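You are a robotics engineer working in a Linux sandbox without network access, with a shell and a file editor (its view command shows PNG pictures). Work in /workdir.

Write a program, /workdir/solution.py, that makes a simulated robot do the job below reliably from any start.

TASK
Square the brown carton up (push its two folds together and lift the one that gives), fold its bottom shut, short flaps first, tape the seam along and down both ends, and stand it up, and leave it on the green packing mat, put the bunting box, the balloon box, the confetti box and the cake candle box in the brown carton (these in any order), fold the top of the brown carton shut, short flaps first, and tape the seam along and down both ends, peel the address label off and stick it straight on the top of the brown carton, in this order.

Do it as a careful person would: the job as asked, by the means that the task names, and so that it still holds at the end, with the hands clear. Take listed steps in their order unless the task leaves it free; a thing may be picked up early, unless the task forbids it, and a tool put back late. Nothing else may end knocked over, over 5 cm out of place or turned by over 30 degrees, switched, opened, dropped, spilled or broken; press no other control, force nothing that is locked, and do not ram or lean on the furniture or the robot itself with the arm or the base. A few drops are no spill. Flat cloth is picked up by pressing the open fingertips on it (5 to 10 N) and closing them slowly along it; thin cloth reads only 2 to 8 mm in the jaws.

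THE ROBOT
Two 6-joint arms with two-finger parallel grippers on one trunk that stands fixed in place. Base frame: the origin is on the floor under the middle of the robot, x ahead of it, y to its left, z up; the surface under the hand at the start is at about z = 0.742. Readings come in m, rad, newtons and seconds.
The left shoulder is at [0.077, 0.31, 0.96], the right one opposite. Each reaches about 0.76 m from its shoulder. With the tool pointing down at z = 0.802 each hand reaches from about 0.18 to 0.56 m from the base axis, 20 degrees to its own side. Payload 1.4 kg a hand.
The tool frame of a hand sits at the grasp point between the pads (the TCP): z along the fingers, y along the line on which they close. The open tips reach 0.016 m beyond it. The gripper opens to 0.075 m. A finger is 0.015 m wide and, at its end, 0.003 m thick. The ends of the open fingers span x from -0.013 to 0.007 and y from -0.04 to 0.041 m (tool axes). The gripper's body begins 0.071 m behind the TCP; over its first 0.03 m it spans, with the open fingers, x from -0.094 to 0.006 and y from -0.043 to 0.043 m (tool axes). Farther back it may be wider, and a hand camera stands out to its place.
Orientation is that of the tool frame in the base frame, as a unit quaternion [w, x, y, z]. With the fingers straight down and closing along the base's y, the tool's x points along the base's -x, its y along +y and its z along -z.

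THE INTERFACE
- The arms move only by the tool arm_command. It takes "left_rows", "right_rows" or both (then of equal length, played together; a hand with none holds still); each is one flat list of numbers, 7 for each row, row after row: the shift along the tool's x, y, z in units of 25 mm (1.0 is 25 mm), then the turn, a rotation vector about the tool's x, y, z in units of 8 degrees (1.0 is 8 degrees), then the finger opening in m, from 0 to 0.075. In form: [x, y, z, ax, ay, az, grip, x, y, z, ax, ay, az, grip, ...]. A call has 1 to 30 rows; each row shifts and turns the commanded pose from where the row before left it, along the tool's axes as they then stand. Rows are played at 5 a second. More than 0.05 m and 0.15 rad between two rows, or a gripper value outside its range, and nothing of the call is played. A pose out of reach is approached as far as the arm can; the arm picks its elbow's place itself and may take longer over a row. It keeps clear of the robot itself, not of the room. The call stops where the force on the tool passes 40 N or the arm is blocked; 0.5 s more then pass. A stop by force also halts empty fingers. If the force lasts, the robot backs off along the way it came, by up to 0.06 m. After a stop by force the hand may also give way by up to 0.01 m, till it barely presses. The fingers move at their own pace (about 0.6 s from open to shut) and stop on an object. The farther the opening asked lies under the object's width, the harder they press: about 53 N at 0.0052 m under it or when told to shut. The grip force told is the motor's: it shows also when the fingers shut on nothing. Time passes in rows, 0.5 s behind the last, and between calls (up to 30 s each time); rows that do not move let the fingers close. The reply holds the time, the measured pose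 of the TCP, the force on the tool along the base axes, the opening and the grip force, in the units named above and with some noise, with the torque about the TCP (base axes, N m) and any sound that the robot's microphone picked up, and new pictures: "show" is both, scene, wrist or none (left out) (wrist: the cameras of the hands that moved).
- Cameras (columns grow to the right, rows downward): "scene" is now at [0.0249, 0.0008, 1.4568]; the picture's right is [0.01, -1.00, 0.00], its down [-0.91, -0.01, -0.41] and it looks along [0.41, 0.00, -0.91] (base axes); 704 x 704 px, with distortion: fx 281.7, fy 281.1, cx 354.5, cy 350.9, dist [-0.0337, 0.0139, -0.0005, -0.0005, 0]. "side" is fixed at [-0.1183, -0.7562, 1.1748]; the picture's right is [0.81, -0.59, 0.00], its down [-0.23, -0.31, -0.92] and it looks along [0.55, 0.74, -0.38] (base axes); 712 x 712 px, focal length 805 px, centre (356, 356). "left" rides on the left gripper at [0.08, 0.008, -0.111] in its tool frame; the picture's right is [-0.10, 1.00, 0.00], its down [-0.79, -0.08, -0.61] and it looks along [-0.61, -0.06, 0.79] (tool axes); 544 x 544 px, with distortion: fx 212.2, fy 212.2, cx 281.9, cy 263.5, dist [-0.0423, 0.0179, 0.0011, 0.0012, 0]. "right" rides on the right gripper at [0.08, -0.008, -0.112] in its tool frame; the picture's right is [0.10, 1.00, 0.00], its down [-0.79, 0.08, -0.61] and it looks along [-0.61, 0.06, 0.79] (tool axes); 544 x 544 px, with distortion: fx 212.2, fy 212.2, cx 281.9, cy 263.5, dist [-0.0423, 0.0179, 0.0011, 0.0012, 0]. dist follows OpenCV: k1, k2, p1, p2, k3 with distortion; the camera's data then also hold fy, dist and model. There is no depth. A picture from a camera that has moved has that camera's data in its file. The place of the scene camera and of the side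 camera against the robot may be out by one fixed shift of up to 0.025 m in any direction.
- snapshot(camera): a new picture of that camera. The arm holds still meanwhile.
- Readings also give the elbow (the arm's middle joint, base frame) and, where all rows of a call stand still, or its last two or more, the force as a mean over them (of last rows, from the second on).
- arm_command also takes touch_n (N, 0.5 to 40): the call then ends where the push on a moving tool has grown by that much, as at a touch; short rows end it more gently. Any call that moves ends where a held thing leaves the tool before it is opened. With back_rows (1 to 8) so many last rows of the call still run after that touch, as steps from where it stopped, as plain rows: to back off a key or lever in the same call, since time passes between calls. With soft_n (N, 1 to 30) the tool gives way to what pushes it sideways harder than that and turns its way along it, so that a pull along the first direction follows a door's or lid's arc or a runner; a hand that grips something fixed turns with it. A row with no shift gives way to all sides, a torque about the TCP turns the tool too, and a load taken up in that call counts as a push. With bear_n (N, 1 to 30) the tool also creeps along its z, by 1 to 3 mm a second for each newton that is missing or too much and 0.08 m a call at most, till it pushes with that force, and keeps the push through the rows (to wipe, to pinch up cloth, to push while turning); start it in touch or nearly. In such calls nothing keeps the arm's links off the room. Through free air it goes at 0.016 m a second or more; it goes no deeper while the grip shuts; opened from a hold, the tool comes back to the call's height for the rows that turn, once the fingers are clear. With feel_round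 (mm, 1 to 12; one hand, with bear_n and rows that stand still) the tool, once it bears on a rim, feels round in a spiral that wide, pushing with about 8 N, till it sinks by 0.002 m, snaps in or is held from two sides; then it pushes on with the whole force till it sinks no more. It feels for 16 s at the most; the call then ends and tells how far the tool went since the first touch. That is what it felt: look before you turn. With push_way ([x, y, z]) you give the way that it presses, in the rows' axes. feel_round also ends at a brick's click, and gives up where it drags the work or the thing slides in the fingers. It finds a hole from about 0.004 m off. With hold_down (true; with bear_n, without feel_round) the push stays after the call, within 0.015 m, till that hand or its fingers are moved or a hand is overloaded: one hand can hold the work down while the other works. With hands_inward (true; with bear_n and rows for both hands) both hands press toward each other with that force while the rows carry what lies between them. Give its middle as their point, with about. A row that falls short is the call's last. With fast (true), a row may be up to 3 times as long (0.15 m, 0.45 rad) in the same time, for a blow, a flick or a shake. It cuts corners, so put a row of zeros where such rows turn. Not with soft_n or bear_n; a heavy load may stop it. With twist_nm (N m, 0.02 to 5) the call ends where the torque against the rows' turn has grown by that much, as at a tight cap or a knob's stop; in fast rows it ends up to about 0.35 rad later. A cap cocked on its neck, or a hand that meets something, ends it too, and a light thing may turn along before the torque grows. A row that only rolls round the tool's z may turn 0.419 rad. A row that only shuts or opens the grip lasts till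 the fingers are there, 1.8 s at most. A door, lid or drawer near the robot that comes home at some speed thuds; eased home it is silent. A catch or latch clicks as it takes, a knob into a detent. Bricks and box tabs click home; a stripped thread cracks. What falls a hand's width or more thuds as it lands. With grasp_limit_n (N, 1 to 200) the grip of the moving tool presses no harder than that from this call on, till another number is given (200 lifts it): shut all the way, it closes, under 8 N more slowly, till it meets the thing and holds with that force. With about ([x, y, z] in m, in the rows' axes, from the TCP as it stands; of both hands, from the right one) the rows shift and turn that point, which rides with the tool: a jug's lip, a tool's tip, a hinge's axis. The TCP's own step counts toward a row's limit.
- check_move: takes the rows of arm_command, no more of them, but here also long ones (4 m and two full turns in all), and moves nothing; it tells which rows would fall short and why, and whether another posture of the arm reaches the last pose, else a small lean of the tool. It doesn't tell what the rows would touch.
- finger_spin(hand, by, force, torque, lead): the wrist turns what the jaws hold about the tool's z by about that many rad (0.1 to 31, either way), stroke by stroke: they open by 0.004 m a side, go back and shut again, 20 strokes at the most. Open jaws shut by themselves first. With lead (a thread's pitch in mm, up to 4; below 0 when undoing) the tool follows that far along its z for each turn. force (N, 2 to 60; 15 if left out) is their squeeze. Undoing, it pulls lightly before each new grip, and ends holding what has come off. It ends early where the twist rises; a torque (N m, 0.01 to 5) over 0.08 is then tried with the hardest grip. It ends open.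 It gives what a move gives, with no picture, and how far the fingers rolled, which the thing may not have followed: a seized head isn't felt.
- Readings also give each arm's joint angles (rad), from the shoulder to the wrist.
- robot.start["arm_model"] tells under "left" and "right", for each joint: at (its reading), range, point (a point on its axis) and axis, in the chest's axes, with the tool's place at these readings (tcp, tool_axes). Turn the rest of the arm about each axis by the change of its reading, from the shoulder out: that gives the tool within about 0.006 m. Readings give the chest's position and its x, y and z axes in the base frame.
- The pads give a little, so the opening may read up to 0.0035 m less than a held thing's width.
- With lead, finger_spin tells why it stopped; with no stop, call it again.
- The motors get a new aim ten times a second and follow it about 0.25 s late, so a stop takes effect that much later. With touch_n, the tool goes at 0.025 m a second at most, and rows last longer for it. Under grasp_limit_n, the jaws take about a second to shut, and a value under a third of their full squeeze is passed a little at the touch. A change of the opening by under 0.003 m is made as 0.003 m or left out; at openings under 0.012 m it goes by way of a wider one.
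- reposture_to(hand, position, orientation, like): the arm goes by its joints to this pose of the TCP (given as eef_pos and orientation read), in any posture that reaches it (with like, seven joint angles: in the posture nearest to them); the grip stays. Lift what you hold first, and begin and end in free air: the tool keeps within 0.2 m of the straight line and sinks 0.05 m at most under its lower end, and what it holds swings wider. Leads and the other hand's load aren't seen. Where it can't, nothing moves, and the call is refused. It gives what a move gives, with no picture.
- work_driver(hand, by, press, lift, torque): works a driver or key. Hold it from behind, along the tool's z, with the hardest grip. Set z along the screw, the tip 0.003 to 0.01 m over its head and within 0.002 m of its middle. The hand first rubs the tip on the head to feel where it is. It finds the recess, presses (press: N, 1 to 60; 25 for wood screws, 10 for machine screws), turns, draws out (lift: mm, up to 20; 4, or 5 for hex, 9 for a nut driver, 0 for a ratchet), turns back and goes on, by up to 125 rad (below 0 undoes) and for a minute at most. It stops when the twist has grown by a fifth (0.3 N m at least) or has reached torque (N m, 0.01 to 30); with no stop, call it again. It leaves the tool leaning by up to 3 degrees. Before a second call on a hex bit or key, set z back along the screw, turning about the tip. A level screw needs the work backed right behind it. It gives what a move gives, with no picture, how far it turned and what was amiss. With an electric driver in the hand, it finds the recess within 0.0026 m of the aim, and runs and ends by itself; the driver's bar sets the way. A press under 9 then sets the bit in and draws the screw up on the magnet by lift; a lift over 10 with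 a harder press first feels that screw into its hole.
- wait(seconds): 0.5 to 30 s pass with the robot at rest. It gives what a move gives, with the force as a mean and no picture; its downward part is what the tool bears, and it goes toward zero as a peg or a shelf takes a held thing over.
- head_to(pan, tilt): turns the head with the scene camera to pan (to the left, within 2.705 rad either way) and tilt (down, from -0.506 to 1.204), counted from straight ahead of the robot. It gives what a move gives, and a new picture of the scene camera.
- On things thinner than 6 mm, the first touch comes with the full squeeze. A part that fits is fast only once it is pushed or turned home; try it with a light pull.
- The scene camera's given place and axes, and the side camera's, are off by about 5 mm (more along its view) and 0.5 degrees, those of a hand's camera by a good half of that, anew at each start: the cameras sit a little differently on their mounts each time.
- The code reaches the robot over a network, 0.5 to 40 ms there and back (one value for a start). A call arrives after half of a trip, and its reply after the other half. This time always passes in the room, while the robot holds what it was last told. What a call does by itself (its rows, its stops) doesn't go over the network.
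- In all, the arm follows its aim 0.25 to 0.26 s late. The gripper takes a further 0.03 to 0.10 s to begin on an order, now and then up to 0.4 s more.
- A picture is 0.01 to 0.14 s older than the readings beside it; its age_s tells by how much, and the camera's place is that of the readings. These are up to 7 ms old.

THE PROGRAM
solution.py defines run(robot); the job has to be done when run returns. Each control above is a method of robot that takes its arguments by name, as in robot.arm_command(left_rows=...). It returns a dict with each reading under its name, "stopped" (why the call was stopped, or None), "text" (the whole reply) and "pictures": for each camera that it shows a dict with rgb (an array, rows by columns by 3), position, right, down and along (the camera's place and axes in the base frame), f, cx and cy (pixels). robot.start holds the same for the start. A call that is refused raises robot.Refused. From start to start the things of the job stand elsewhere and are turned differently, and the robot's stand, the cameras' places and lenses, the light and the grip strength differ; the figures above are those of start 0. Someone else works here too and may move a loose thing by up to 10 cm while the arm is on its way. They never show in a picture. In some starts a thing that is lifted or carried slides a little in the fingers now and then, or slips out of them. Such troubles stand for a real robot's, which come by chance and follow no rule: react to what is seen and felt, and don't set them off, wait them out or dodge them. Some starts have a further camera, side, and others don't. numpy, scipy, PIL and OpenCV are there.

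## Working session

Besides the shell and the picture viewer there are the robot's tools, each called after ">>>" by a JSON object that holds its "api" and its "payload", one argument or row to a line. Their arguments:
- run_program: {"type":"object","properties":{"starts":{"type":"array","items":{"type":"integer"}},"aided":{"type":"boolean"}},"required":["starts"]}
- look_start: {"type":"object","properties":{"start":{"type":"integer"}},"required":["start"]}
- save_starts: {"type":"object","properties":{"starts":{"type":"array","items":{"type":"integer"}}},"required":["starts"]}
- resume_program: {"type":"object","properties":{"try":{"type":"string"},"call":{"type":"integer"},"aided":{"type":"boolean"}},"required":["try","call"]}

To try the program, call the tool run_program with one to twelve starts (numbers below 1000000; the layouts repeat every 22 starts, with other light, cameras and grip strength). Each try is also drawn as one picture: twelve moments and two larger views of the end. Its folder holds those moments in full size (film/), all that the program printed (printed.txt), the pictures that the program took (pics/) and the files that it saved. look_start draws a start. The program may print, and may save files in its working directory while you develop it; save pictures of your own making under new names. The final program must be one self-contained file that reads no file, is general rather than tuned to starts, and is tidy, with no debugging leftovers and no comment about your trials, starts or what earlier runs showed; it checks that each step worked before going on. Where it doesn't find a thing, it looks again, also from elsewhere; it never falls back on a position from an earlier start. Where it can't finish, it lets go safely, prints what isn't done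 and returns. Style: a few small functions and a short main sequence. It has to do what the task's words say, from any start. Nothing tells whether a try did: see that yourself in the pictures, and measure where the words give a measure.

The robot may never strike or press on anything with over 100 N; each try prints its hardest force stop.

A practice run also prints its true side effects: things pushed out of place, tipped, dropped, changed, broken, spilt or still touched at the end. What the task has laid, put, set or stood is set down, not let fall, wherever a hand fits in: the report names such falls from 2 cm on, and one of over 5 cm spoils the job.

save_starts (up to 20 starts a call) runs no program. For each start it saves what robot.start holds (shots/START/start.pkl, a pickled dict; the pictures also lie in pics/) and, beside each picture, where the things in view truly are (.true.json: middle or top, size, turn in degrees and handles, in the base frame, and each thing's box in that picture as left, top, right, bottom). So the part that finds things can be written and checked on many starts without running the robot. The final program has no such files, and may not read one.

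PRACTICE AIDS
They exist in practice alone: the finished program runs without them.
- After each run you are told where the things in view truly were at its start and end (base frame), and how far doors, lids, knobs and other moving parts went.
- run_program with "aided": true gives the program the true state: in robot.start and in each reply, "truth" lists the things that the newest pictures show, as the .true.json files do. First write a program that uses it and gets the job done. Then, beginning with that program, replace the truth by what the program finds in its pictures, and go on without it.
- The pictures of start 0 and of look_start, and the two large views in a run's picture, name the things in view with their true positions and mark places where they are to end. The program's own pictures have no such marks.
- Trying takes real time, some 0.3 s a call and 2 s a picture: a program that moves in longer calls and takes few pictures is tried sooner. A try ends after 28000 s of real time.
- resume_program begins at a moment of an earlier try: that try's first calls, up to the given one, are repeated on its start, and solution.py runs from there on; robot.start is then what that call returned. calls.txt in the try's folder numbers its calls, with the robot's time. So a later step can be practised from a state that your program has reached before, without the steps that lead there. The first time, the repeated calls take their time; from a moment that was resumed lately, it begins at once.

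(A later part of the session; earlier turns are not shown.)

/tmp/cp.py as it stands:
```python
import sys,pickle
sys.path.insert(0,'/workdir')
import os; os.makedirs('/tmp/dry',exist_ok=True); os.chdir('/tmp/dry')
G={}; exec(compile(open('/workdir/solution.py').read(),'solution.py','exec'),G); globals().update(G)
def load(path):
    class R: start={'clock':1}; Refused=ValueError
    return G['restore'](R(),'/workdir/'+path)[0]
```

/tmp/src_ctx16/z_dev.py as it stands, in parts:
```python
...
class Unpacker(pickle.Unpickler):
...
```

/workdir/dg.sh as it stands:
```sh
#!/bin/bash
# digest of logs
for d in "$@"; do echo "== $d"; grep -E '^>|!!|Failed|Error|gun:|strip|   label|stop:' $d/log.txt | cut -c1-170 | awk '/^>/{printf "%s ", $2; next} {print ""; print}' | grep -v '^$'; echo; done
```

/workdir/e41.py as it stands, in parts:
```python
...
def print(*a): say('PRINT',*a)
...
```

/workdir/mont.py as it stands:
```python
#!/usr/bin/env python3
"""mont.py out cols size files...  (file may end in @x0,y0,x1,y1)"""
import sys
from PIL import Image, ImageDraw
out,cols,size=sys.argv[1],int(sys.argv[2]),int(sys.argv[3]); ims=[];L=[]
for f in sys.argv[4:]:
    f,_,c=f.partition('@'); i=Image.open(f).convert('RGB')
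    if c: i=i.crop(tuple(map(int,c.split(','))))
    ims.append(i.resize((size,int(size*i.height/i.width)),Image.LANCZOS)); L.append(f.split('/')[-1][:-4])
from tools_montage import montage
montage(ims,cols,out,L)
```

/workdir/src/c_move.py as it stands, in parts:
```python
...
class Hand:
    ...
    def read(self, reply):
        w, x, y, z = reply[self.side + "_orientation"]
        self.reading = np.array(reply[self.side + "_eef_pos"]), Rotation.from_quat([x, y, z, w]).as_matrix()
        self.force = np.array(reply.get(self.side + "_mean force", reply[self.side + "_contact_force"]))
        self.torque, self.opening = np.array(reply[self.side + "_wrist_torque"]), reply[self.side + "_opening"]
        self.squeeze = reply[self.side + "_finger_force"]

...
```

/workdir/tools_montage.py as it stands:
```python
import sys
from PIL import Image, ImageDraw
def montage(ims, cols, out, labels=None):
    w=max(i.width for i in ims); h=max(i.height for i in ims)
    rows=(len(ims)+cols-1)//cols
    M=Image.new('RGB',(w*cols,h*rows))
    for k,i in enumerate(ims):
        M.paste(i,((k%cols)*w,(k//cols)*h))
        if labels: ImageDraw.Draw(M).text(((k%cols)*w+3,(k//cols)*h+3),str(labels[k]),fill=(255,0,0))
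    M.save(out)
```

```bash
cd /workdir; ./dg.sh runs/099_start{36,37,45} 2>&1 | grep -v "gun: aim\|label share" | cut -c1-220; for s in 34 38 39 65; do echo "=== $s"; grep -v "guess d\|== cp" runs/099_start$s/log.txt | cut -c1-230 | head -32; done
```

```text
== runs/099_start36
set_aside set_aside set_aside 
!! trouble the balloon box has moved ['make_room', 'g', 'set_aside', 'take_box', 'reach_for']
set_aside raise_flap shift fold_walls fold_walls shift fold_walls move_gun upend fold_right fold_left slide tuck fold_long tape 
   strip True [{'rip'}, {'rip'}, {'rip'}, {'rip'}, set()] {'rip'} last z -58
lay_over upend spread stow stow stow slide stow slide fold_right fold_left tuck fold_long tape 
   strip True [{'rip'}, {'rip'}, {'rip'}, {'rip'}, {'rip'}] {'snap', 'rip'} last z -59
put_label 
   label 0.020 [30. 25.] [-0.494 -0.869 -0.   ]  | 
move_gun 

== runs/099_start37
set_aside set_aside 
!! trouble the confetti box has moved ['make_room', 'g', 'set_aside', 'take_box', 'reach_for']
set_aside set_aside set_aside raise_flap shift fold_walls shift fold_walls move_gun upend fold_right fold_left slide tuck fold_long tape 
   strip True [{'rip'}, {'rip'}, {'rip'}, {'rip'}, {'rip'}] {'rip'} last z -57
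lay_over upend spread stow stow stow stow slide fold_right fold_left tuck fold_long tape 
   strip True [{'rip'}, {'rip'}, {'rip'}, {'rip'}, {'rip'}] {'rip', 'snap'} last z -56
put_label 
   label 0.020 [30. 25.] [ 0.371 -0.929 -0.   ]  | 
move_gun 

== runs/099_start45
set_aside set_aside raise_flap shift fold_walls fold_walls shift fold_walls move_gun upend fold_right slide fold_right fold_left tuck fold_long tape 
!! trouble a move fell short ['<lambda>', 'close', 'seal', 'g', 'tape', 'hold_down', 'move', 'move', 'play', 'play']
!! trouble the gun doesn't show ['<lambda>', 'close', 'make_room', 'thing']
set_aside 
!! trouble the confetti box isn't in the fingers ['<lambda>', 'close', 'make_room', 'g', 'set_aside', 'take_box', 'check_grip']
set_aside 
!! trouble the confetti box has moved ['<lambda>', 'close', 'make_room', 'g', 'set_aside', 'take_box', 'reach_for']
set_aside fold_long tape 
   strip True [{'rip'}, {'rip'}, {'rip'}, {'rip'}, set()] {'rip'} last z -54
lay_over upend spread stow stow stow stow slide fold_right fold_left tuck fold_long tape 
   strip True [{'rip'}, {'rip'}, {'rip'}, {'rip'}, {'rip'}] {'snap', 'rip'} last z -58
put_label 
   label 0.020 [30. 25.] [ 0.023 -1.    -0.   ]  | 
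move_gun 
   [742] stop: stopped in row 17 (right hand): the held thing left the tool; the commanded pose is now the measured one
!! trouble a move was stopped ['put_gun_back', 'g', 'move_gun', 'move', 'move', 'play', 'play']
move_gun 
   [759] stop: stopped in row 2 (right hand): the held thing left the tool; the commanded pose is now the measured one
!! trouble a move was stopped ['put_gun_back', 'g', 'move_gun', 'set_down', 'settle', 'move', 'move', 'play', 'play']
move_gun 

=== 34
frame off [0.001 0.002 0.   ] side True
> set_aside bunting box
   wrist bunting box 0.96 best 0.96 at 0 open 0.075 [ 0. -0.  0.]
   refind bunting box False (np.float64(0.9057358797446704), array([0.496, 0.524, 0.755]))
[46] C [0.529, 0.132, 0.744] y-104.0 t0
> set_aside bunting box
   wrist bunting box 0.02 best 0.08 at 12 open 0.075 [-58.  53.   0.]
PRINT the bunting box has moved: looking again
!! trouble the bunting box has moved ['make_room', 'g', 'set_aside', 'take_box', 'reach_for']
   refind bunting box (np.float64(0.08816579993195728), array([0.496, 0.524, 0.755])) (np.float64(0.9105167778951733), array([0.55 , 0.58 , 0.755]))
[54] C [0.529, 0.132, 0.744] y-104.0 t0
> set_aside bunting box
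   wrist bunting box 0.97 best 0.97 at 0 open 0.075 [-0.  0.  0.]
PRINT the bunting box isn't in the fingers: looking again
!! trouble the bunting box isn't in the fingers ['make_room', 'g', 'set_aside', 'take_box', 'check_grip']
[64] C [0.529, 0.132, 0.744] y-104.0 t0
> set_aside bunting box
   wrist bunting box 0.87 best 0.98 at 4 open 0.075 [1. 5. 0.]
PRINT the bunting box isn't in the fingers: looking again
!! trouble the bunting box isn't in the fingers ['make_room', 'g', 'set_aside', 'take_box', 'check_grip']
[75] C [0.529, 0.132, 0.744] y-104.0 t0
> set_aside bunting box
   wrist bunting box 0.84 best 0.97 at 6 open 0.075 [1. 6. 0.]
PRINT the bunting box isn't in the fingers: looking again
!! trouble the bunting box isn't in the fingers ['make_room', 'g', 'set_aside', 'take_box', 'check_grip']
[86] C [0.529, 0.132, 0.744] y-104.0 t0
> set_aside bunting box
   wrist bunting box 0.84 best 0.98 at 6 open 0.075 [1. 6. 0.]
PRINT the bunting box isn't in the fingers: looking again
!! trouble the bunting box isn't in the fingers ['make_room', 'g', 'set_aside', 'take_box', 'check_grip']
[97] C [0.529, 0.132, 0.744] y-104.0 t0
> set_aside bunting box
=== 38
Traceback (most recent call last):
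  File "solution.py", line 2240, in run
    try: experiment(robot)
         ~~~~~~~~~~^^^^^^^
  File "solution.py", line 2385, in experiment
    rig=fresh(robot); rig.side='side' in robot.start['pictures']; survey(rig); k0=0; T=rig.robot.truth; rig.off=np.zeros(3); rig.count=-1
                                                                  ~~~~~~^^^^^
  File "solution.py", line 1128, in survey
    for view in other_views(rig):
                ~~~~~~~~~~~^^^^^
  File "solution.py", line 1069, in other_views
    calibrate(rig)
    ~~~~~~~~~^^^^^
  File "solution.py", line 527, in calibrate
    rig.swing({hand: parked(hand)})
    ~~~~~~~~~^^^^^^^^^^^^^^^^^^^^^^
  File "solution.py", line 429, in swing
    raise Failed(f"a pose of the {hand.side} hand is out of reach")
<run_path>.Failed: a pose of the right hand is out of reach

=== 39
frame off [-0.005 -0.     0.   ] side True
> set_aside cake candle box
   wrist cake candle box 0.09 best 0.16 at 12 open 0.075 [62. 23.  0.]
PRINT the cake candle box has moved: looking again
!! trouble the cake candle box has moved ['make_room', 'g', 'set_aside', 'take_box', 'reach_for']
   refind cake candle box (np.float64(0.11224345522465806), array([0.371, 0.361, 0.751])) (np.float64(0.8976246369315244), array([0.433, 0.392, 0.751]))
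[35] C [0.546, 0.187, 0.744] y-90.0 t0
> set_aside bunting box
   wrist bunting box 0.88 best 0.94 at -2 open 0.075 [-2. -0.  0.]
PRINT the bunting box isn't in the fingers: looking again
!! trouble the bunting box isn't in the fingers ['make_room', 'g', 'set_aside', 'take_box', 'check_grip']
[45] C [0.546, 0.187, 0.744] y-90.0 t0
> set_aside bunting box
   wrist bunting box 0.81 best 0.94 at -6 open 0.075 [-2. -3.  0.]
PRINT the bunting box isn't in the fingers: looking again
!! trouble the bunting box isn't in the fingers ['make_room', 'g', 'set_aside', 'take_box', 'check_grip']
[55] C [0.546, 0.187, 0.744] y-90.0 t0
> set_aside bunting box
   wrist bunting box 0.91 best 0.93 at -2 open 0.075 [-1. -3.  0.]
PRINT the bunting box isn't in the fingers: looking again
!! trouble the bunting box isn't in the fingers ['make_room', 'g', 'set_aside', 'take_box', 'check_grip']
[66] C [0.546, 0.187, 0.744] y-90.0 t0
> set_aside bunting box
   wrist bunting box 0.77 best 0.97 at -6 open 0.075 [-1. -3.  0.]
PRINT the bunting box isn't in the fingers: looking again
!! trouble the bunting box isn't in the fingers ['make_room', 'g', 'set_aside', 'take_box', 'check_grip']
[76] C [0.546, 0.187, 0.744] y-90.0 t0
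> set_aside bunting box
   wrist bunting box 0.81 best 0.95 at -6 open 0.075 [-1. -3.  0.]
PRINT the bunting box isn't in the fingers: looking again
!! trouble the bunting box isn't in the fingers ['make_room', 'g', 'set_aside', 'take_box', 'check_grip']
[86] C [0.546, 0.187, 0.744] y-90.0 t0
=== 65
frame off [-0.005 -0.003  0.   ] side True
> set_aside cake candle box
   wrist cake candle box 0.09 best 0.16 at -12 open 0.075 [ 61. -25.   0.]
PRINT the cake candle box has moved: looking again
!! trouble the cake candle box has moved ['make_room', 'g', 'set_aside', 'take_box', 'reach_for']
   projected 0.0010
   projected 0.0173
   refind cake candle box (np.float64(0.12567657713190405), array([0.525, 0.406, 0.751])) (np.float64(0.855339886704432), array([0.508, 0.342, 0.751]))
[36] C [0.435, 0.126, 0.744] y-69.0 t0
> set_aside cake candle box
   wrist cake candle box 0.94 best 0.97 at -2 open 0.075 [ 1. -1.  0.]
PRINT the cake candle box isn't in the fingers: looking again
!! trouble the cake candle box isn't in the fingers ['make_room', 'g', 'set_aside', 'take_box', 'check_grip']
   refind cake candle box (np.float64(0.2344207435062718), array([0.508, 0.342, 0.751])) (np.float64(0.8994843333166451), array([0.546, 0.357, 0.751]))
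[48] C [0.435, 0.126, 0.744] y-69.0 t0
> set_aside cake candle box
PRINT there is no room for the left hand: looking again
!! trouble there is no room for the left hand ['make_room', 'g', 'set_aside', 'choose']
[50] C [0.435, 0.126, 0.744] y-69.0 t0
> set_aside cake candle box
PRINT there is no room for the left hand: looking again
!! trouble there is no room for the left hand ['make_room', 'g', 'set_aside', 'choose']
[52] C [0.435, 0.126, 0.744] y-69.0 t0
> set_aside cake candle box
PRINT there is no room for the left hand: looking again
!! trouble there is no room for the left hand ['make_room', 'g', 'set_aside', 'choose']
[54] C [0.435, 0.126, 0.744] y-69.0 t0
> set_aside cake candle box
PRINT there is no room for the left hand: looking again
!! trouble there is no room for the left hand ['make_room', 'g', 'set_aside', 'choose']
[56] C [0.435, 0.126, 0.744] y-69.0 t0
> set_aside cake candle box
```

```bash
cd /workdir; sed -n 54,76p runs/099_start34/trace.txt | cut -c1-170; echo; sed -n 35,67p runs/099_start39/trace.txt | cut -c1-170; echo; sed -n 28,50p runs/099_start65/trace.txt | cut -c1-170; echo; cut -c1-170 runs/099_start38/trace.txt; ls runs/099_start39/pics | head -50 | tr '\n' ' '
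```

```text
54 0s seen_log/true_carton/tell snapshot side 
55 89s take_box/reach_for/travel rows11 | L tip [555 605 818] f [-2 -1  0] o 0.0750 
56 90s take_box/reach_for/settle rows2 | L tip [556 605 803] f [0 0 1] o 0.0750 
57 0s take_box/reach_for/look snapshot left 
58 92s make_room/set_aside/take_box rows4 | L tip [555 605 759] f [-2  0  4] o 0.0750 
59 94s set_aside/take_box/grip rows2 | L tip [556 606 758] f [0 0 1] o 0.0567 
60 95s withdraw/retreat rows3 | L tip [558 607 759] f [0 0 1] o 0.0716 
61 96s withdraw/retreat rows5 | L tip [540 586 798] f [ 2  1 -1] o 0.0716 
62 99s withdraw/park/travel rows11 | L tip [201 503 972] f [1 0 0] o 0.0716 
63 0s see/head_view snapshot scene 
64 0s seen_log/true_carton/tell snapshot side 
65 106s take_box/reach_for/travel rows11 | L tip [555 605 818] f [-3 -1  0] o 0.0747 
66 107s take_box/reach_for/settle rows2 | L tip [556 606 805] f [-1  0  0] o 0.0747 
67 108s take_box/reach_for/settle rows2 | L tip [556 605 801] f [1 0 0] o 0.0747 
68 0s take_box/reach_for/look snapshot left 
69 110s make_room/set_aside/take_box rows4 | L tip [556 605 758] f [-2 -1  6] o 0.0747 
70 112s set_aside/take_box/grip rows2 | L tip [556 606 757] f [-1 -1  3] o 0.0567 
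71 113s withdraw/retreat rows3 | L tip [558 607 759] f [-2 -1  0] o 0.0716 
72 115s withdraw/retreat rows5 | L tip [539 586 799] f [ 2  1 -1] o 0.0716 
73 118s withdraw/park/travel rows11 | L tip [200 502 974] f [0 0 0] o 0.0716 
74 0s see/head_view snapshot scene 
75 0s seen_log/true_carton/tell snapshot side 
76 125s take_box/reach_for/travel rows10 | L tip [554 564 818] f [-4 -2  0] o 0.0747 

35 0s seen_log/true_carton/tell snapshot side 
36 61s take_box/reach_for/travel rows10 | L tip [450 449 820] f [-1  0  0] o 0.0750 
37 62s take_box/reach_for/settle rows2 | L tip [450 448 805] f [ 1 -1  0] o 0.0750 
38 0s take_box/reach_for/look snapshot left 
39 64s make_room/set_aside/take_box rows4 | L tip [449 448 761] f [0 1 1] o 0.0750 
40 66s set_aside/take_box/grip rows2 | L tip [449 448 760] f [-1  0  0] o 0.0562 
41 67s withdraw/retreat rows3 | L tip [449 448 759] f [0 0 0] o 0.0712 
42 69s withdraw/retreat rows6 | L tip [450 448 819] f [1 1 0] o 0.0712 
43 72s withdraw/park/travel rows10 | L tip [201 500 972] f [-1 -2  0] o 0.0712 
44 0s see/head_view snapshot scene 
45 0s seen_log/true_carton/tell snapshot side 
46 79s take_box/reach_for/travel rows8 | L tip [427 448 818] f [0 0 0] o 0.0750 
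47 80s take_box/reach_for/settle rows2 | L tip [426 447 802] f [-2  0  0] o 0.0750 
48 0s take_box/reach_for/look snapshot left 
49 81s make_room/set_aside/take_box rows4 | L tip [427 448 759] f [ 0 -1  1] o 0.0750 
50 83s set_aside/take_box/grip rows2 | L tip [427 448 758] f [ 0 -1  1] o 0.0563 
51 84s withdraw/retreat rows3 | L tip [428 448 759] f [0 0 0] o 0.0714 
52 86s withdraw/retreat rows6 | L tip [427 447 817] f [ 0  0 -1] o 0.0714 
53 89s withdraw/park/travel rows8 | L tip [200 500 974] f [1 1 0] o 0.0714 
54 0s see/head_view snapshot scene 
55 0s seen_log/true_carton/tell snapshot side 
56 95s take_box/reach_for/travel rows7 | L tip [403 447 818] f [-2 -1  0] o 0.0750 
57 96s take_box/reach_for/settle rows2 | L tip [404 447 803] f [0 1 2] o 0.0750 
58 96s take_box/reach_for/settle rows2 | L tip [404 447 800] f [-1  0  0] o 0.0750 
59 0s take_box/reach_for/look snapshot left 
60 98s make_room/set_aside/take_box rows4 | L tip [404 447 756] f [-1  0  6] o 0.0749 
61 100s set_aside/take_box/grip rows2 | L tip [404 447 755] f [0 0 2] o 0.0573 
62 102s withdraw/retreat rows3 | L tip [405 444 757] f [ 0 -1  0] o 0.0722 
63 103s withdraw/retreat rows5 | L tip [402 463 800] f [ 2  1 -1] o 0.0722 
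64 105s withdraw/park/travel rows7 | L tip [202 501 974] f [1 0 0] o 0.0722 
65 0s see/head_view snapshot scene 
66 0s seen_log/true_carton/tell snapshot side 
67 112s take_box/reach_for/travel rows9 | L tip [433 449 820] f [-1  0  1] o 0.0750 

28 48s take_box/reach_for/travel rows20 | L tip [529 397 808] f [-2 -2  1] o 0.0750 
29 49s take_box/reach_for/settle rows2 | L tip [526 397 793] f [-1 -1  0] o 0.0750 
30 50s take_box/reach_for/settle rows2 | L tip [525 394 790] f [2 2 0] o 0.0750 
31 51s take_box/reach_for/settle rows2 | L tip [528 394 793] f [-1 -1  0] o 0.0750 
32 0s take_box/reach_for/look snapshot left 
33 52s withdraw/retreat rows3 | L tip [527 394 791] f [1 1 0] o 0.0750 
34 57s withdraw/park/travel rows20 | L tip [200 499 975] f [-1 -1  0] o 0.0750 
35 0s see/head_view snapshot scene 
36 0s seen_log/true_carton/tell snapshot side 
37 65s take_box/reach_for/travel rows13 | L tip [516 329 817] f [-1  0  0] o 0.0750 
38 66s take_box/reach_for/settle rows2 | L tip [517 328 801] f [-2  0  0] o 0.0750 
39 67s take_box/reach_for/settle rows2 | L tip [515 333 800] f [ 0  0 -1] o 0.0750 
40 68s take_box/reach_for/settle rows2 | L tip [515 333 801] f [ 1 -1  0] o 0.0750 
41 0s take_box/reach_for/look snapshot left 
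42 70s make_room/set_aside/take_box rows4 | L tip [515 333 758] f [0 0 1] o 0.0750 
43 75s set_aside/take_box/grip rows2 | L tip [523 337 764] f [-1  0  3] o 0.0000 
44 76s withdraw/retreat rows3 | L tip [531 337 768] f [-2  0  4] o 0.0149 
45 78s withdraw/retreat rows6 | L tip [523 337 820] f [ 1  0 -1] o 0.0149 
46 82s withdraw/park/travel rows13 | L tip [199 504 973] f [0 0 0] o 0.0149 
47 0s see/head_view snapshot scene 
48 0s seen_log/true_carton/tell snapshot side 
49 0s see/head_view snapshot scene 
50 0s seen_log/true_carton/tell snapshot side 

1 2s survey/swing rows8 | L tip [198 502 972] f [0 0 0] o 0.0749 | R tip [ 201 -501  974] f [ 1  1 -1] o 0.0749 
2 3s survey/other_views head_to 
3 7s other_views/calibrate/swing rows16 | L tip [424  75 896] f [-2  1  0] o 0.0749 
4 0s other_views/calibrate/look snapshot left 
5 10s other_views/calibrate/swing rows8 | L tip [406   3 869] f [1 0 0] o 0.0749 
6 0s other_views/calibrate/look snapshot left 
7 12s other_views/calibrate/swing rows9 | L tip [369 -69 858] f [-2  0  0] o 0.0749 
8 0s other_views/calibrate/look snapshot left 
9 14s other_views/calibrate/swing rows7 | L tip [406 101 876] f [ 2 -1 -1] o 0.0749 
10 0s other_views/calibrate/look snapshot left 
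11 17s other_views/calibrate/swing rows10 | L tip [418  22 927] f [ 2 -1  0] o 0.0749 
12 0s other_views/calibrate/look snapshot left 
13 21s other_views/calibrate/swing rows18 | L tip [199 500 973] f [ 1  1 -1] o 0.0749 
14 23s other_views/calibrate/swing rows10 | R tip [ 427 -263  895] f [1 0 0] o 0.0749 
15 0s other_views/calibrate/look snapshot right 
16 26s other_views/calibrate/swing rows8 | R tip [ 407 -189  867] f [2 1 1] o 0.0749 
17 0s other_views/calibrate/look snapshot right 
18 28s other_views/calibrate/swing rows9 | R tip [ 370 -117  858] f [-2  0  0] o 0.0749 
19 0s other_views/calibrate/look snapshot right 
20 32s other_views/calibrate/swing rows14 | R tip [ 340 -241  868] f [-1  0 -1] o 0.0749 
21 0s other_views/calibrate/look snapshot right 
22 36s other_views/calibrate/swing rows16 | R tip [ 419 -209  927] f [ 0  0 -1] o 0.0749 
23 0s other_views/calibrate/look snapshot right 
000_left.json 000_left.png 000_right.json 000_right.png 000_scene.json 000_scene.png 000_side.json 000_side.png 002_scene.json 002_scene.png 004_left.json 004_left.png 006_left.json 006_left.png 009_left.json 009_left.png 011_left.json 011_left.png 014_left.json 014_left.png 016_left.json 016_left.png 020_right.json 020_right.png 023_right.json 023_right.png 025_right.json 025_right.png 027_right.json 027_right.png 030_right.json 030_right.png 032_scene.json 032_scene.png 036_left.json 036_left.png 041_scene.json 041_scene.png 042_side.json 042_side.png 046_left.json 046_left.png 053_scene.json 053_scene.png 054_side.json 054_side.png 058_left.json 058_left.png 065_scene.json 065_scene.png 
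```

```bash
cd /workdir; for s in 30 33 35 45; do grep -n -B3 -A8 "fell short" runs/099_start$s/log.txt | cut -c1-250 | head -24; echo; done
```

```text
88-   gun: aim 3 read 2 true centre 4 handle 5 roller~2 f 6
89-   [279] text: left hand out of reach, approached as far as the arm can: row 4 (row 4: the arm would meet the other arm; short by 0.009 m and 0.0 rad)
90-   [279] text: the left forearm leant on something, up to 8 N
91:PRINT a move fell short: looking again
92:!! trouble a move fell short ['<lambda>', 'close', 'seal', 'g', 'tape', 'hold_down', 'move', 'move', 'play', 'play']
93-   [280] text: the left forearm leant on something, up to 8 N
94-   [283] text: right hand out of reach, approached as far as the arm can: row 3 (row 3: the arm would meet the other arm; short by 0.01 m and 0.0 rad)
95-   [286] text: heard: snap
96-   refind gun False None
97-[288] C [0.394, -0.083, 0.868] y-71.0 t90
98-     guess d [-1  1  0] yaw -0.2 skew 0.0 flaps [] | fit d [1 0 0] yaw -0.0 skew 0.0 flaps [] misfit 0.004
99-== cp 16 call 288
100-   refind gun False None

76-   gun: aim 3 read 4 true centre 5 handle 8 roller~2 f 6
77-   gun: aim 3 read 3 true centre 9 handle 13 roller~5 f 6
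78-   [250] text: left hand out of reach, approached as far as the arm can: row 4 (row 4: the arm would meet the other arm; short by 0.006 m and 0.0 rad)
79:PRINT a move fell short: looking again
80:!! trouble a move fell short ['<lambda>', 'close', 'seal', 'g', 'tape', 'hold_down', 'move', 'move', 'play', 'play']
81-   [254] text: right hand out of reach, approached as far as the arm can: row 3 (row 3: the arm would meet the other arm; short by 0.01 m and 0.0 rad)
82-   [257] text: heard: snap
83-   refind gun False None
84-[259] C [0.408, -0.092, 0.868] y-71.0 t90
85-     guess d [0 0 0] yaw -0.1 skew 0.0 flaps [] | fit d [0 0 0] yaw -0.0 skew 0.0 flaps [] misfit 0.005
86-== cp 14 call 259
87-   refind gun False None
88-   refind gun False None

107-   gun: aim 3 read 2 true centre 3 handle 5 roller~1 f 7
108-   gun: aim 3 read 3 true centre 8 handle 10 roller~5 f 7
109-   [318] text: right hand out of reach, approached as far as the arm can: row 4 (row 4: the arm would meet the other arm; short by 0.006 m and 0.035 rad)
110:PRINT a move fell short: looking again
111:!! trouble a move fell short ['<lambda>', 'close', 'seal', 'g', 'tape', 'stretch', 'move', 'move', 'play', 'play']
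112-   [324] text: right hand out of reach, approached as far as the arm can: row 1 (row 1: the arm would meet the other arm; short by 0.012 m and 0.0 rad)
113-   [326] text: heard: snap
114-   refind gun False None
115-[330] C [0.411, -0.081, 0.868] y-72.0 t90
116-     guess d [1 1 0] yaw -0.1 skew 0.0 flaps [] | fit d [1 1 0] yaw -0.0 skew 0.0 flaps [] misfit 0.005
117-== cp 19 call 330
118-   refind gun False None
119-   refind gun False None

98-   gun: aim 3 read 4 true centre 4 handle 4 roller~3 f 8
99-   gun: aim 3 read 3 true centre 5 handle 7 roller~3 f 6
100-   [311] text: left hand out of reach, approached as far as the arm can: row 11 (row 11: the arm would meet the other arm; short by 0.008 m and 0.035 rad)
101:PRINT a move fell short: looking again
102:!! trouble a move fell short ['<lambda>', 'close', 'seal', 'g', 'tape', 'hold_down', 'move', 'move', 'play', 'play']
103-   [316] text: right hand out of reach, approached as far as the arm can: row 6 (row 6: the arm would meet the other arm; short by 0.008 m and 0.0 rad)
104-   [317] text: right hand out of reach, approached as far as the arm can: row 1 (row 1: the arm would meet the other arm; short by 0.012 m and 0.0 rad)
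105-   [320] text: heard: snap
106-   refind gun False None
107-[323] C [0.405, -0.085, 0.868] y-73.0 t90
108-     guess d [-2  1  0] yaw 0.4 skew 0.0 flaps [] | fit d [1 1 0] yaw -0.0 skew 0.0 flaps [] misfit 0.006
109-== cp 18 call 323
110-   refind gun False None
```

```bash
cd /workdir; cat > /tmp/sz.py <<'EOF'
import pickle,glob,json,collections
S=collections.defaultdict(lambda:collections.defaultdict(list))
for f in sorted(glob.glob('/workdir/shots/*/pics/*scene.true.json')+glob.glob('/workdir/shots/*/*scene.true.json')):
    T=json.load(open(f)); T=T if isinstance(T,list) else T.get('things',T)
    for t in T:
        if isinstance(t,dict) and 'size' in t and 'carton' not in t['name']: S[t['name']][tuple(t['size'])].append(f.split('/')[3])
for n,d in S.items(): print(n,{k:len(v) for k,v in d.items()})
EOF
python3 /tmp/sz.py; ls shots | head -50 | tr '\n' ' '; echo; grep -h "take_box/grip" runs/099_start*/trace.txt | awk '{print $NF}' | sort | uniq -c | tr '\n' ';'; echo; for s in 30 31 32 33 34 35 36 37 39 45; do echo -n "$s: "; grep -h "take_box/grip" runs/099_start$s/trace.txt | awk '{printf "%s ", $NF}'; echo; done
python3 - <<'EOF'
exec(open('/tmp/cp.py').read())
for s in (30,34,39,65):
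    d=Unpacker(open(f'/workdir/runs/099_start{s}/cp_00.pkl','rb')).load()
    _print(s,{k:v.get('size') for k,v in d['truth'].items() if 'box' in k})
EOF
```

```text
green packing mat {(0.44, 0.32): 26}
bunting box {(0.052, 0.1, 0.03): 26}
balloon box {(0.05, 0.08, 0.036): 26}
confetti box {(0.05, 0.07, 0.035): 26}
cake candle box {(0.045, 0.085, 0.022): 26}
address label {(0.076, 0.114, 0.0): 26}
label feeder {(0.12, 0.118, 0.075): 4}
red tape gun {(0.307, 0.125, 0.058): 1}
0 1 10 11 12 13 14 15 16 17 18 19 2 20 21 22 23 24 25 3 4 5 6 7 8 9 
      1 0.0000;      1 0.0432;      1 0.0433;      4 0.0435;      1 0.0437;      2 0.0438;      3 0.0439;      1 0.0441;      1 0.0452;      2 0.0488;      8 0.0490;      2 0.0492;      6 0.0493;      4 0.0494;      3 0.0495;      3 0.0497;      2 0.0498;      1 0.0508;      2 0.0509;      1 0.0510;      2 0.0511;      3 0.0512;      3 0.0513;      1 0.0524;      1 0.0530;      1 0.0534;      1 0.0536;      1 0.0542;      3 0.0561;      1 0.0562;      2 0.0563;      3 0.0564;      1 0.0565;      3 0.0566;      4 0.0567;      2 0.0568;      1 0.0570;      1 0.0573;
30: 0.0498 0.0435 0.0498 0.0534 0.0435 0.0509 0.0494 0.0488 
31: 0.0494 0.0509 0.0433 0.0513 0.0494 0.0490 
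32: 0.0495 0.0495 0.0437 0.0439 0.0513 0.0490 0.0490 
33: 0.0490 0.0536 0.0524 0.0441 0.0513 0.0490 0.0490 
34: 0.0508 0.0567 0.0567 0.0561 0.0564 0.0564 0.0561 0.0561 0.0567 0.0564 0.0567 
35: 0.0511 0.0439 0.0493 0.0497 0.0439 0.0511 0.0497 0.0497 0.0493 
36: 0.0452 0.0493 0.0493 0.0435 0.0510 0.0493 0.0490 
37: 0.0512 0.0492 0.0438 0.0495 0.0438 0.0512 0.0492 0.0493 
39: 0.0562 0.0563 0.0573 0.0566 0.0563 0.0570 0.0565 0.0568 0.0568 0.0566 0.0566 
45: 0.0490 0.0435 0.0542 0.0530 0.0432 0.0512 0.0494 0.0488 
30 {'bunting box': [0.052, 0.1, 0.03], 'balloon box': [0.05, 0.08, 0.036], 'confetti box': [0.05, 0.07, 0.035], 'cake candle box': [0.045, 0.085, 0.022]}
34 {'bunting box': [0.052, 0.1, 0.03], 'balloon box': [0.05, 0.08, 0.036], 'confetti box': [0.05, 0.07, 0.035], 'cake candle box': [0.045, 0.085, 0.022]}
39 {'bunting box': [0.052, 0.1, 0.03], 'balloon box': [0.05, 0.08, 0.036], 'confetti box': [0.05, 0.07, 0.035], 'cake candle box': [0.045, 0.085, 0.022]}
65 {'bunting box': [0.052, 0.1, 0.03], 'balloon box': [0.05, 0.08, 0.036], 'confetti box': [0.05, 0.07, 0.035], 'cake candle box': [0.045, 0.085, 0.022]}
```

```bash
cd /workdir; sed -n 268,290p runs/099_start30/trace.txt | cut -c1-230; echo; sed -n 310,328p runs/099_start35/trace.txt | cut -c1-230; grep -h "choose" runs/099_start*/log.txt | cut -c1-200 | sort | uniq -c | sort -rn | head -20; grep -h "text:" runs/099_start*/log.txt | sed 's/.*text: //; s/[0-9.]\+/N/g' | sort | uniq -c | sort -rn; ./mont.py m.png 3 420 runs/099_start38/pics/0{20,23,25,27,30}_right.png runs/099_start38/pics/002_scene.png 2>&1 | tail -1; ls runs/099_start38/pics
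```

```text
268 542s seal/tape/stretch rows5 | L tip [434  33 922] f [ 0  0 10] o 0.0340 | R tip [ 480  -21 1116] f [ 0 -1  3] o 0.0219 roller s -6 x 4 z 10 rise 69 tq -0.29 tilt -0.2 yaw -0.5 heard: rip
269 0s seal/tape/gun_log snapshot scene 
270 0s seal/tape/gun_log snapshot side 
271 544s close/seal/tape rows7 | L tip [403 131 926] f [ 1 -1  0] o 0.0340 
272 547s seal/tape/travel rows11 | L tip [ 372  417 1193] f [ 0 -1  0] o 0.0000 
273 549s seal/tape/stretch rows10 | R tip [ 454   52 1102] f [ 0 -2  3] o 0.0219 roller s 27 x 3 z 10 rise 54 tq -0.46 tilt -0.1 yaw -0.4 heard: rip, rip
274 552s seal/tape/stretch rows10 | R tip [ 430  123 1075] f [0 0 3] o 0.0219 roller s 60 x 3 z 11 rise 39 tq -0.63 tilt -0.1 yaw -0.4 heard: rip
275 555s seal/tape/stretch rows11 | R tip [ 407  191 1031] f [-1 -2  2] o 0.0219 roller s 95 x 2 z 11 rise 22 tq -0.72 tilt -0.3 yaw -0.2 heard: rip
276 0s seal/tape/gun_log snapshot scene 
277 0s seal/tape/gun_log snapshot side 
278 560s tape/hold_down/travel rows19 | L tip [413 -76 966] f [ 1 -1  0] o 0.0000 
279 562s seal/tape/hold_down rows13 | L tip [414 -76 937] f [0 0 2] o 0.0000 
280 563s withdraw/retreat rows3 | L tip [414 -76 938] f [0 0 0] o 0.0150 
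281 564s withdraw/retreat rows5 | L tip [392 -64 984] f [ 0 -1  0] o 0.0150 
282 565s withdraw/retreat rows3 | R tip [ 405  194 1033] f [ 0  0 -3] o 0.0219 roller s 97 x 3 z 14 rise 21 tq 0.11 tilt 0.4 yaw -0.2 
283 566s withdraw/retreat rows6 | R tip [ 406  194 1047] f [ 0  0 -6] o 0.0219 roller s 98 x 3 z 27 rise 21 tq 0.30 tilt 0.0 yaw -0.3 
284 575s withdraw/park/travel rows30 | L tip [198 499 976] f [0 0 1] o 0.0150 
285 576s withdraw/park/reset reposture_to 
286 578s withdraw/park/reset reposture_to heard: snap
287 0s see/head_view snapshot scene 
288 0s seen_log/true_carton/tell snapshot side 
289 583s make_room/thing/other_views head_to 
290 0s thing/other_views/head_view snapshot scene 

310 645s seal/tape/travel rows11 | L tip [ 376  417 1192] f [ 0  0 -1] o 0.0000 
311 647s seal/tape/stretch rows10 | R tip [ 471   52 1100] f [-1 -1  2] o 0.0220 roller s 25 x 4 z 8 rise 54 tq -0.40 tilt -0.2 yaw -0.3 heard: rip
312 650s seal/tape/stretch rows10 | R tip [ 448  122 1073] f [-1 -2  2] o 0.0220 roller s 57 x 3 z 9 rise 39 tq -0.62 tilt -0.2 yaw -0.7 heard: rip
313 652s seal/tape/stretch rows11 | R tip [ 426  192 1030] f [0 0 3] o 0.0220 roller s 92 x 3 z 10 rise 21 tq -0.90 tilt -0.0 yaw -0.5 heard: rip
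314 0s seal/tape/gun_log snapshot scene 
315 0s seal/tape/gun_log snapshot side 
316 658s tape/hold_down/travel rows19 | L tip [ 439 -101  965] f [0 1 0] o 0.0000 
317 661s seal/tape/hold_down rows13 | L tip [438 -98 915] f [ 1  1 21] o 0.0000 
318 662s seal/tape/stretch rows9 | R tip [ 419  211 1025] f [ 0  0 -4] o 0.0220 roller s 119 x 5 z -5 rise 25 tq 0.28 tilt 0.2 yaw 0.3 
319 665s withdraw/retreat rows11 | L tip [ 446 -104  927] f [-1  1  3] o 0.0151 
320 666s withdraw/retreat rows5 | L tip [419 -85 960] f [ 1 -2  0] o 0.0151 
321 668s withdraw/retreat rows5 | L tip [ 397  -74 1007] f [ 1 -1 -1] o 0.0151 
322 669s withdraw/retreat rows3 | R tip [ 419  211 1024] f [ 0  2 -5] o 0.0220 roller s 120 x 5 z -8 rise 26 tq 0.30 tilt -0.1 yaw 0.4 
323 671s withdraw/retreat rows5 | R tip [ 420  210 1081] f [ 2  2 -5] o 0.0220 roller s 120 x 6 z 49 rise 26 tq 0.29 tilt 0.2 yaw 0.3 
324 672s withdraw/retreat rows5 | R tip [ 420  210 1081] f [ 0  2 -4] o 0.0220 roller s 120 x 6 z 49 rise 26 tq 0.29 tilt 0.2 yaw 0.3 
325 681s withdraw/park/travel rows28 | L tip [202 500 974] f [0 0 0] o 0.0151 
326 689s withdraw/park/travel rows30 | R tip [ 249 -517  968] f [ 0 -1 -4] o 0.0220 roller s -234 x -495 z 50 rise 174 tq -0.12 tilt -82.9 yaw -7.1 heard: snap
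327 690s withdraw/park/travel rows2 | R tip [ 202 -504  971] f [ 1 -1 -4] o 0.0220 roller s -185 x -508 z 69 rise -180 tq -0.16 tilt 89.4 yaw 0.2 
328 690s withdraw/park/reset reposture_to 
     10 !! trouble there is no room for the left hand ['make_room', 'g', 'set_aside', 'choose']
      1    choose right 0.003 [-0.  0. -1.] [ 0.1   -0.995 -0.   ] blk4/ball2@1 0.003
      1    choose right 0.003 [ 0.171  0.028 -0.985] [-0.972 -0.16  -0.174] blk4/ball3@7 0.003, reach@0 0.019
      1    choose right -1.984 [ 0.158  0.983 -0.093] [-0.829  0.183  0.529] reach@12 -1.984, J4@10 -1.893, J5@6 0.020
      1    choose right -1.983 [ 0.097  0.991 -0.09 ] [-0.851  0.129  0.509] reach@12 -1.983, J4@10 -1.894, J5@6 0.019
      1    choose right -1.983 [ 0.082  0.992 -0.092] [-0.844  0.119  0.523] reach@12 -1.983, J4@10 -1.892, J5@3 0.010
      1    choose right -1.981 [ 0.059  0.994 -0.092] [-0.846  0.099  0.524] reach@12 -1.981, J4@10 -1.891, J5@0 0.014
      1    choose right -1.977 [ 0.135  0.986 -0.093] [-0.834  0.164  0.527] reach@12 -1.977, J4@10 -1.887, J5@0 0.019
      1    choose right -1.976 [ 0.115  0.989 -0.091] [-0.845  0.146  0.515] reach@12 -1.976, J4@10 -1.885, J5@1 0.008
      1    choose right -1.975 [ 0.155  0.984 -0.087] [-0.851  0.178  0.494] reach@12 -1.975, J4@10 -1.885, J5@5 0.019
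      1    choose right -1.949 [ 0.175  0.981 -0.082] [-0.863  0.193  0.467] reach@12 -1.949, J4@10 -1.860, J5@0 0.009
      1    choose right -1.201 [-0.22   0.53  -0.819] [-0.345  0.743  0.573] J4@0 -1.201
      1    choose right -1.176 [-0.23   0.526 -0.819] [-0.278  0.771  0.573] J4@0 -1.176
      1    choose right -1.151 [-0.2    0.538 -0.819] [-0.306  0.76   0.574] J4@0 -1.151
      1    choose right -1.138 [-0.202  0.537 -0.819] [-0.31   0.758  0.574] J4@0 -1.138
      1    choose right -1.118 [-0.187  0.542 -0.819] [-0.269  0.774  0.574] J4@0 -1.118
      1    choose right -0.004 [-0.  0. -1.] [ 0.1   -0.995 -0.   ] blk4/ball2@1 -0.004
      1    choose right -0.004 [ 0.19   0.797 -0.574] [-0.133 -0.558 -0.819] blk7/ball8@9 -0.004
      1    choose right -0.004 [ 0.188  0.797 -0.574] [-0.132 -0.558 -0.819] blk7/ball12@10 -0.004
      1    choose right -0.004 [ 0.181  0.799 -0.574] [-0.127 -0.559 -0.819] blk7/ball12@10 -0.004
     20 heard: snap
      6 right hand out of reach, approached as far as the arm can: row N (row N: the arm would meet the other arm; short by N m and N rad)
      4 heard: snap, rip, rip
      4 heard: snap, rip
      3 the left forearm leant on something, up to N N
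      3 left hand out of reach, approached as far as the arm can: row N (row N: the arm would meet the other arm; short by N m and N rad)
FileNotFoundError: [Errno 2] No such file or directory: 'runs/099_start38/pics/023_right.png'
000_left.json
000_left.png
000_right.json
000_right.png
000_scene.json
000_scene.png
000_side.json
000_side.png
002_scene.json
002_scene.png
004_left.json
004_left.png
007_left.json
007_left.png
009_left.json
009_left.png
011_left.json
011_left.png
014_left.json
014_left.png
018_right.json
018_right.png
020_right.json
020_right.png
022_right.json
022_right.png
025_right.json
025_right.png
027_right.json
027_right.png
```

```bash
cd /workdir; cat scan.py dry.py /tmp/cp.py | cut -c1-260; cat lib.py | head -10; grep -n "== cp\|^> tape\|^> fold_long" runs/099_start30/log.txt | head -40 | tr '\n' ' '; ls runs/099_start30/pics | grep side | sed -n 40,70p | tr '\n' ' '; sed -n 276,280p runs/099_start30/calls.txt | cut -c1-200
```

```text
"dev: kinematic feasibility of the steps"
import lib
from lib import *
NOTES=[]
def _say(*a):
    if a[0].strip() in('choose',): NOTES.append((float(a[2]),a[1][0]+':'+str(a[-1]).split(',')[0]))
    if a[0].strip() in('stow',): NOTES.append((float(a[2]),str(a[3]).split(',')[0]+'|'+a[5].split(',')[0]))
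lib.say=_say; lib.tell=lambda *a,**k:None; lib.gun_log=lib.tell; lib.NAMES=(); lib.red_in_hand=lambda r:np.ones(1,bool)
src=open('/workdir/src/z_dev.py').read(); exec(src[src.index('def why('):src.index('_move=Rig')],lib.__dict__)
class Dry(Rig):
    routes=False
    def __init__(s,mat):
        s.left,s.right=s.hands=[H('left'),H('right')]; s.mat=V(*mat); s.things={}; s.heard=set(); s.strips={BOTTOM:3,TOP:3}; s.whole_strip=True
        for h in s.hands: h.aim=h.reading=parked(h); h.opening=0.003; h.force=np.zeros(3)
    def play(s,tracks,**o):
        for h,t in tracks.items(): h.aim=h.reading=t[-1][0]; h.grip=h.opening=t[-1][1]
    def move(s,paths,**o):
        Rig.move(s,paths,**o)
        for h,p in paths.items(): h.force=-p[-1][3][:3] if len(p[-1])>3 else 0*Z; h.reading=p[-1][:2]
    def travel(s,h,goal,blocks=()):
        if s.routes: return Rig.travel(s,h,goal,blocks)
        if h.room(goal[:2])<0: raise Failed('travel goal')
        h.aim=h.reading=goal[:2]; h.grip=goal[2]
    def grip(s,h,o,**k): h.grip=o; return {35:0.003,200:0.022}.get(k.get('grasp_limit_n'),o)
    def settle(s,poses,**k): s.move({h:[p] for h,p in poses.items()})
_ch=lib.choose_hand
def choose_hand(rig,ways,blocks,hands,enough=0.025):
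    n=len(NOTES)
    try: return _ch(rig,ways,blocks,hands,enough)
    finally: del NOTES[n:]
lib.choose_hand=choose_hand
def trial(f):
    NOTES.clear()
    try: f()
    except Failed as e: return '   X %-14s'%(min(NOTES)[1].split()[0] if NOTES and min(NOTES)[0]<-0.01 else str(e)[2:16])
    m=min(NOTES+[(0.01,'')]); return '%4d %-14s'%(m[0]*1000,(m[1].split() or [''])[0][:14] if m[0]<0.006 else '')
def stand(x,y,psi,end):
    c=Carton(V(0,0,0),LYING,90*DEG)
    if end==TOP:
        for w in WALLS: c.flaps[w,BOTTOM]=90*DEG
    else: c.flaps['back',BOTTOM]=-31*DEG
    return c.placed(V(x,y,0.8685 if end==BOTTOM else 0.794),standing(psi*DEG,end))
def table(title,f,xs,ys):
    from multiprocessing import Pool
    global _f; _f=f
    with Pool(os.cpu_count()) as p: r=p.map(_one,[(x,y) for x in xs for y in ys])
    print('##',title,' y=',ys)
    for n,x in enumerate(xs): print('%.3f'%x,*r[n*len(ys):(n+1)*len(ys)])
import os
def _one(a): return trial(lambda:_f(*a))
#!/usr/bin/env python3
"""Runs solution.py against a kinematic stand-in with still pictures, to catch typos."""
import os,sys,pickle,glob,numpy as np
from scipy.spatial.transform import Rotation
os.makedirs('/tmp/dry',exist_ok=True); os.chdir('/tmp/dry'); N=sys.argv[1] if len(sys.argv)>1 else '7'
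G={}; exec(compile(open('/workdir/solution.py').read(),'solution.py','exec'),G)
class Mock:
    class Refused(Exception): pass
    def __init__(s):
        s.start=pickle.load(open('/workdir/shots/%s/start.pkl'%N,'rb')); s.P={}; s.g={}
        d=pickle.load(open(glob.glob(f'/workdir/runs/0[26][59]_start{N}/survey.pkl')[0],'rb')); s.pics={**s.start['pictures'],'scene':d['shots'][0]}; s.T=list(d['truth'].values()) if '-a' in sys.argv else []
        if s.T: s.start['truth']=s.T
        for h in ('left','right'):
            w,x,y,z=s.start[h+'_orientation']; s.P[h]=np.array(s.start[h+'_eef_pos']),Rotation.from_quat([x,y,z,w]).as_matrix(); s.g[h]=0.075
    def reply(s):
        r=dict(s.start); r['stopped']=None; r['text']=''; r['truth']=s.T; r['pictures']=s.pics
        for h,(p,R) in s.P.items():
            x,y,z,w=Rotation.from_matrix(R).as_quat()
            r[h+'_eef_pos']=list(p); r[h+'_orientation']=[w,x,y,z]; r[h+'_opening']=s.g[h]
        return r
    def arm_command(s,**k):
        for h,(p,R) in s.P.items():
            for r in np.reshape(k.get(h+'_rows',[]),(-1,7)):
                assert np.linalg.norm(r[:3])*0.025<0.0501 and np.linalg.norm(r[3:6])*8*np.pi/180<0.1501 and 0<=r[6]<=0.075,r
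                p=p+R@r[:3]*0.025; R=R@G['rot'](r[3:6]*8*np.pi/180); s.g[h]=r[6]
            s.P[h]=(p,R)
        return s.reply()
    def check_move(s,**k): return dict(text="")
    def __getattr__(s,n): return lambda **k: s.reply()
if 'STAGES' in G and isinstance(G['STAGES'],dict):
    for k,(f,n) in G['STAGES'].items(): G['STAGES'][k]=(f,2)
G['run'](Mock())
if os.path.exists('log.txt') and 'LOG' in G: print('\n'.join(l[:200] for l in open('log.txt').read().split('\n') if not l.startswith('    ') or 'Error' in l or 'guess' in l)[-1800:])
import sys,pickle
sys.path.insert(0,'/workdir')
import os; os.makedirs('/tmp/dry',exist_ok=True); os.chdir('/tmp/dry')
G={}; exec(compile(open('/workdir/solution.py').read(),'solution.py','exec'),G); globals().update(G)
def load(path):
    class R: start={'clock':1}; Refused=ValueError
    return G['restore'](R(),'/workdir/'+path)[0]
import glob
exec(''.join(open(f).read() for f in sorted(glob.glob('/workdir/src/[a-y]_*.py'))))
np.set_printoptions(precision=3, suppress=True, linewidth=170)
def say(*a): pass
class H(Hand):
    def __init__(s,side): s.side,s.s,s.grip=side,SIDE[side],0.0; s.hold(); s.error=ERROR_MEAN*0; s.trim=np.zeros(3); s.astray=False
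2:== cp 00 call 29 8:== cp 01 call 45 14:== cp 02 call 60 20:== cp 03 call 75 21:== cp 04 call 75 26:== cp 05 call 88 31:== cp 06 call 98 36:== cp 07 call 114 41:== cp 08 call 124 46:== cp 09 call 140 47:== cp 10 call 140 52:== cp 11 call 157 58:== cp 12 call 168 63:== cp 13 call 189 71:== cp 14 call 216 78:== cp 15 call 237 79:> fold_long 83:> tape 99:== cp 16 call 288 110:== cp 17 call 308 116:== cp 18 call 323 117:> fold_long 121:> tape 131:== cp 19 call 385 133:== cp 20 call 386 141:== cp 21 call 405 146:== cp 22 call 415 147:== cp 23 call 415 153:== cp 24 call 433 160:== cp 25 call 451 167:== cp 26 call 469 174:== cp 27 call 486 181:== cp 28 call 505 182:== cp 29 call 505 187:== cp 30 call 515 192:== cp 31 call 536 200:== cp 32 call 561 207:== cp 33 call 583 208:> fold_long 212:> tape 268_side.png 273_side.json 273_side.png 279_side.json 279_side.png 291_side.json 291_side.png 301_side.json 301_side.png 308_side.json 308_side.png 319_side.json 319_side.png 339_side.json 339_side.png 354_side.json 354_side.png 359_side.json 359_side.png 365_side.json 365_side.png 379_side.json 379_side.png 389_side.json 389_side.png 396_side.json 396_side.png 417_side.json 417_side.png 425_side.json 425_side.png 276 554.7 s snapshot
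277 554.7 s snapshot
278 560.1 s arm_command
279 561.5 s arm_command
280 562.6 s arm_command
```

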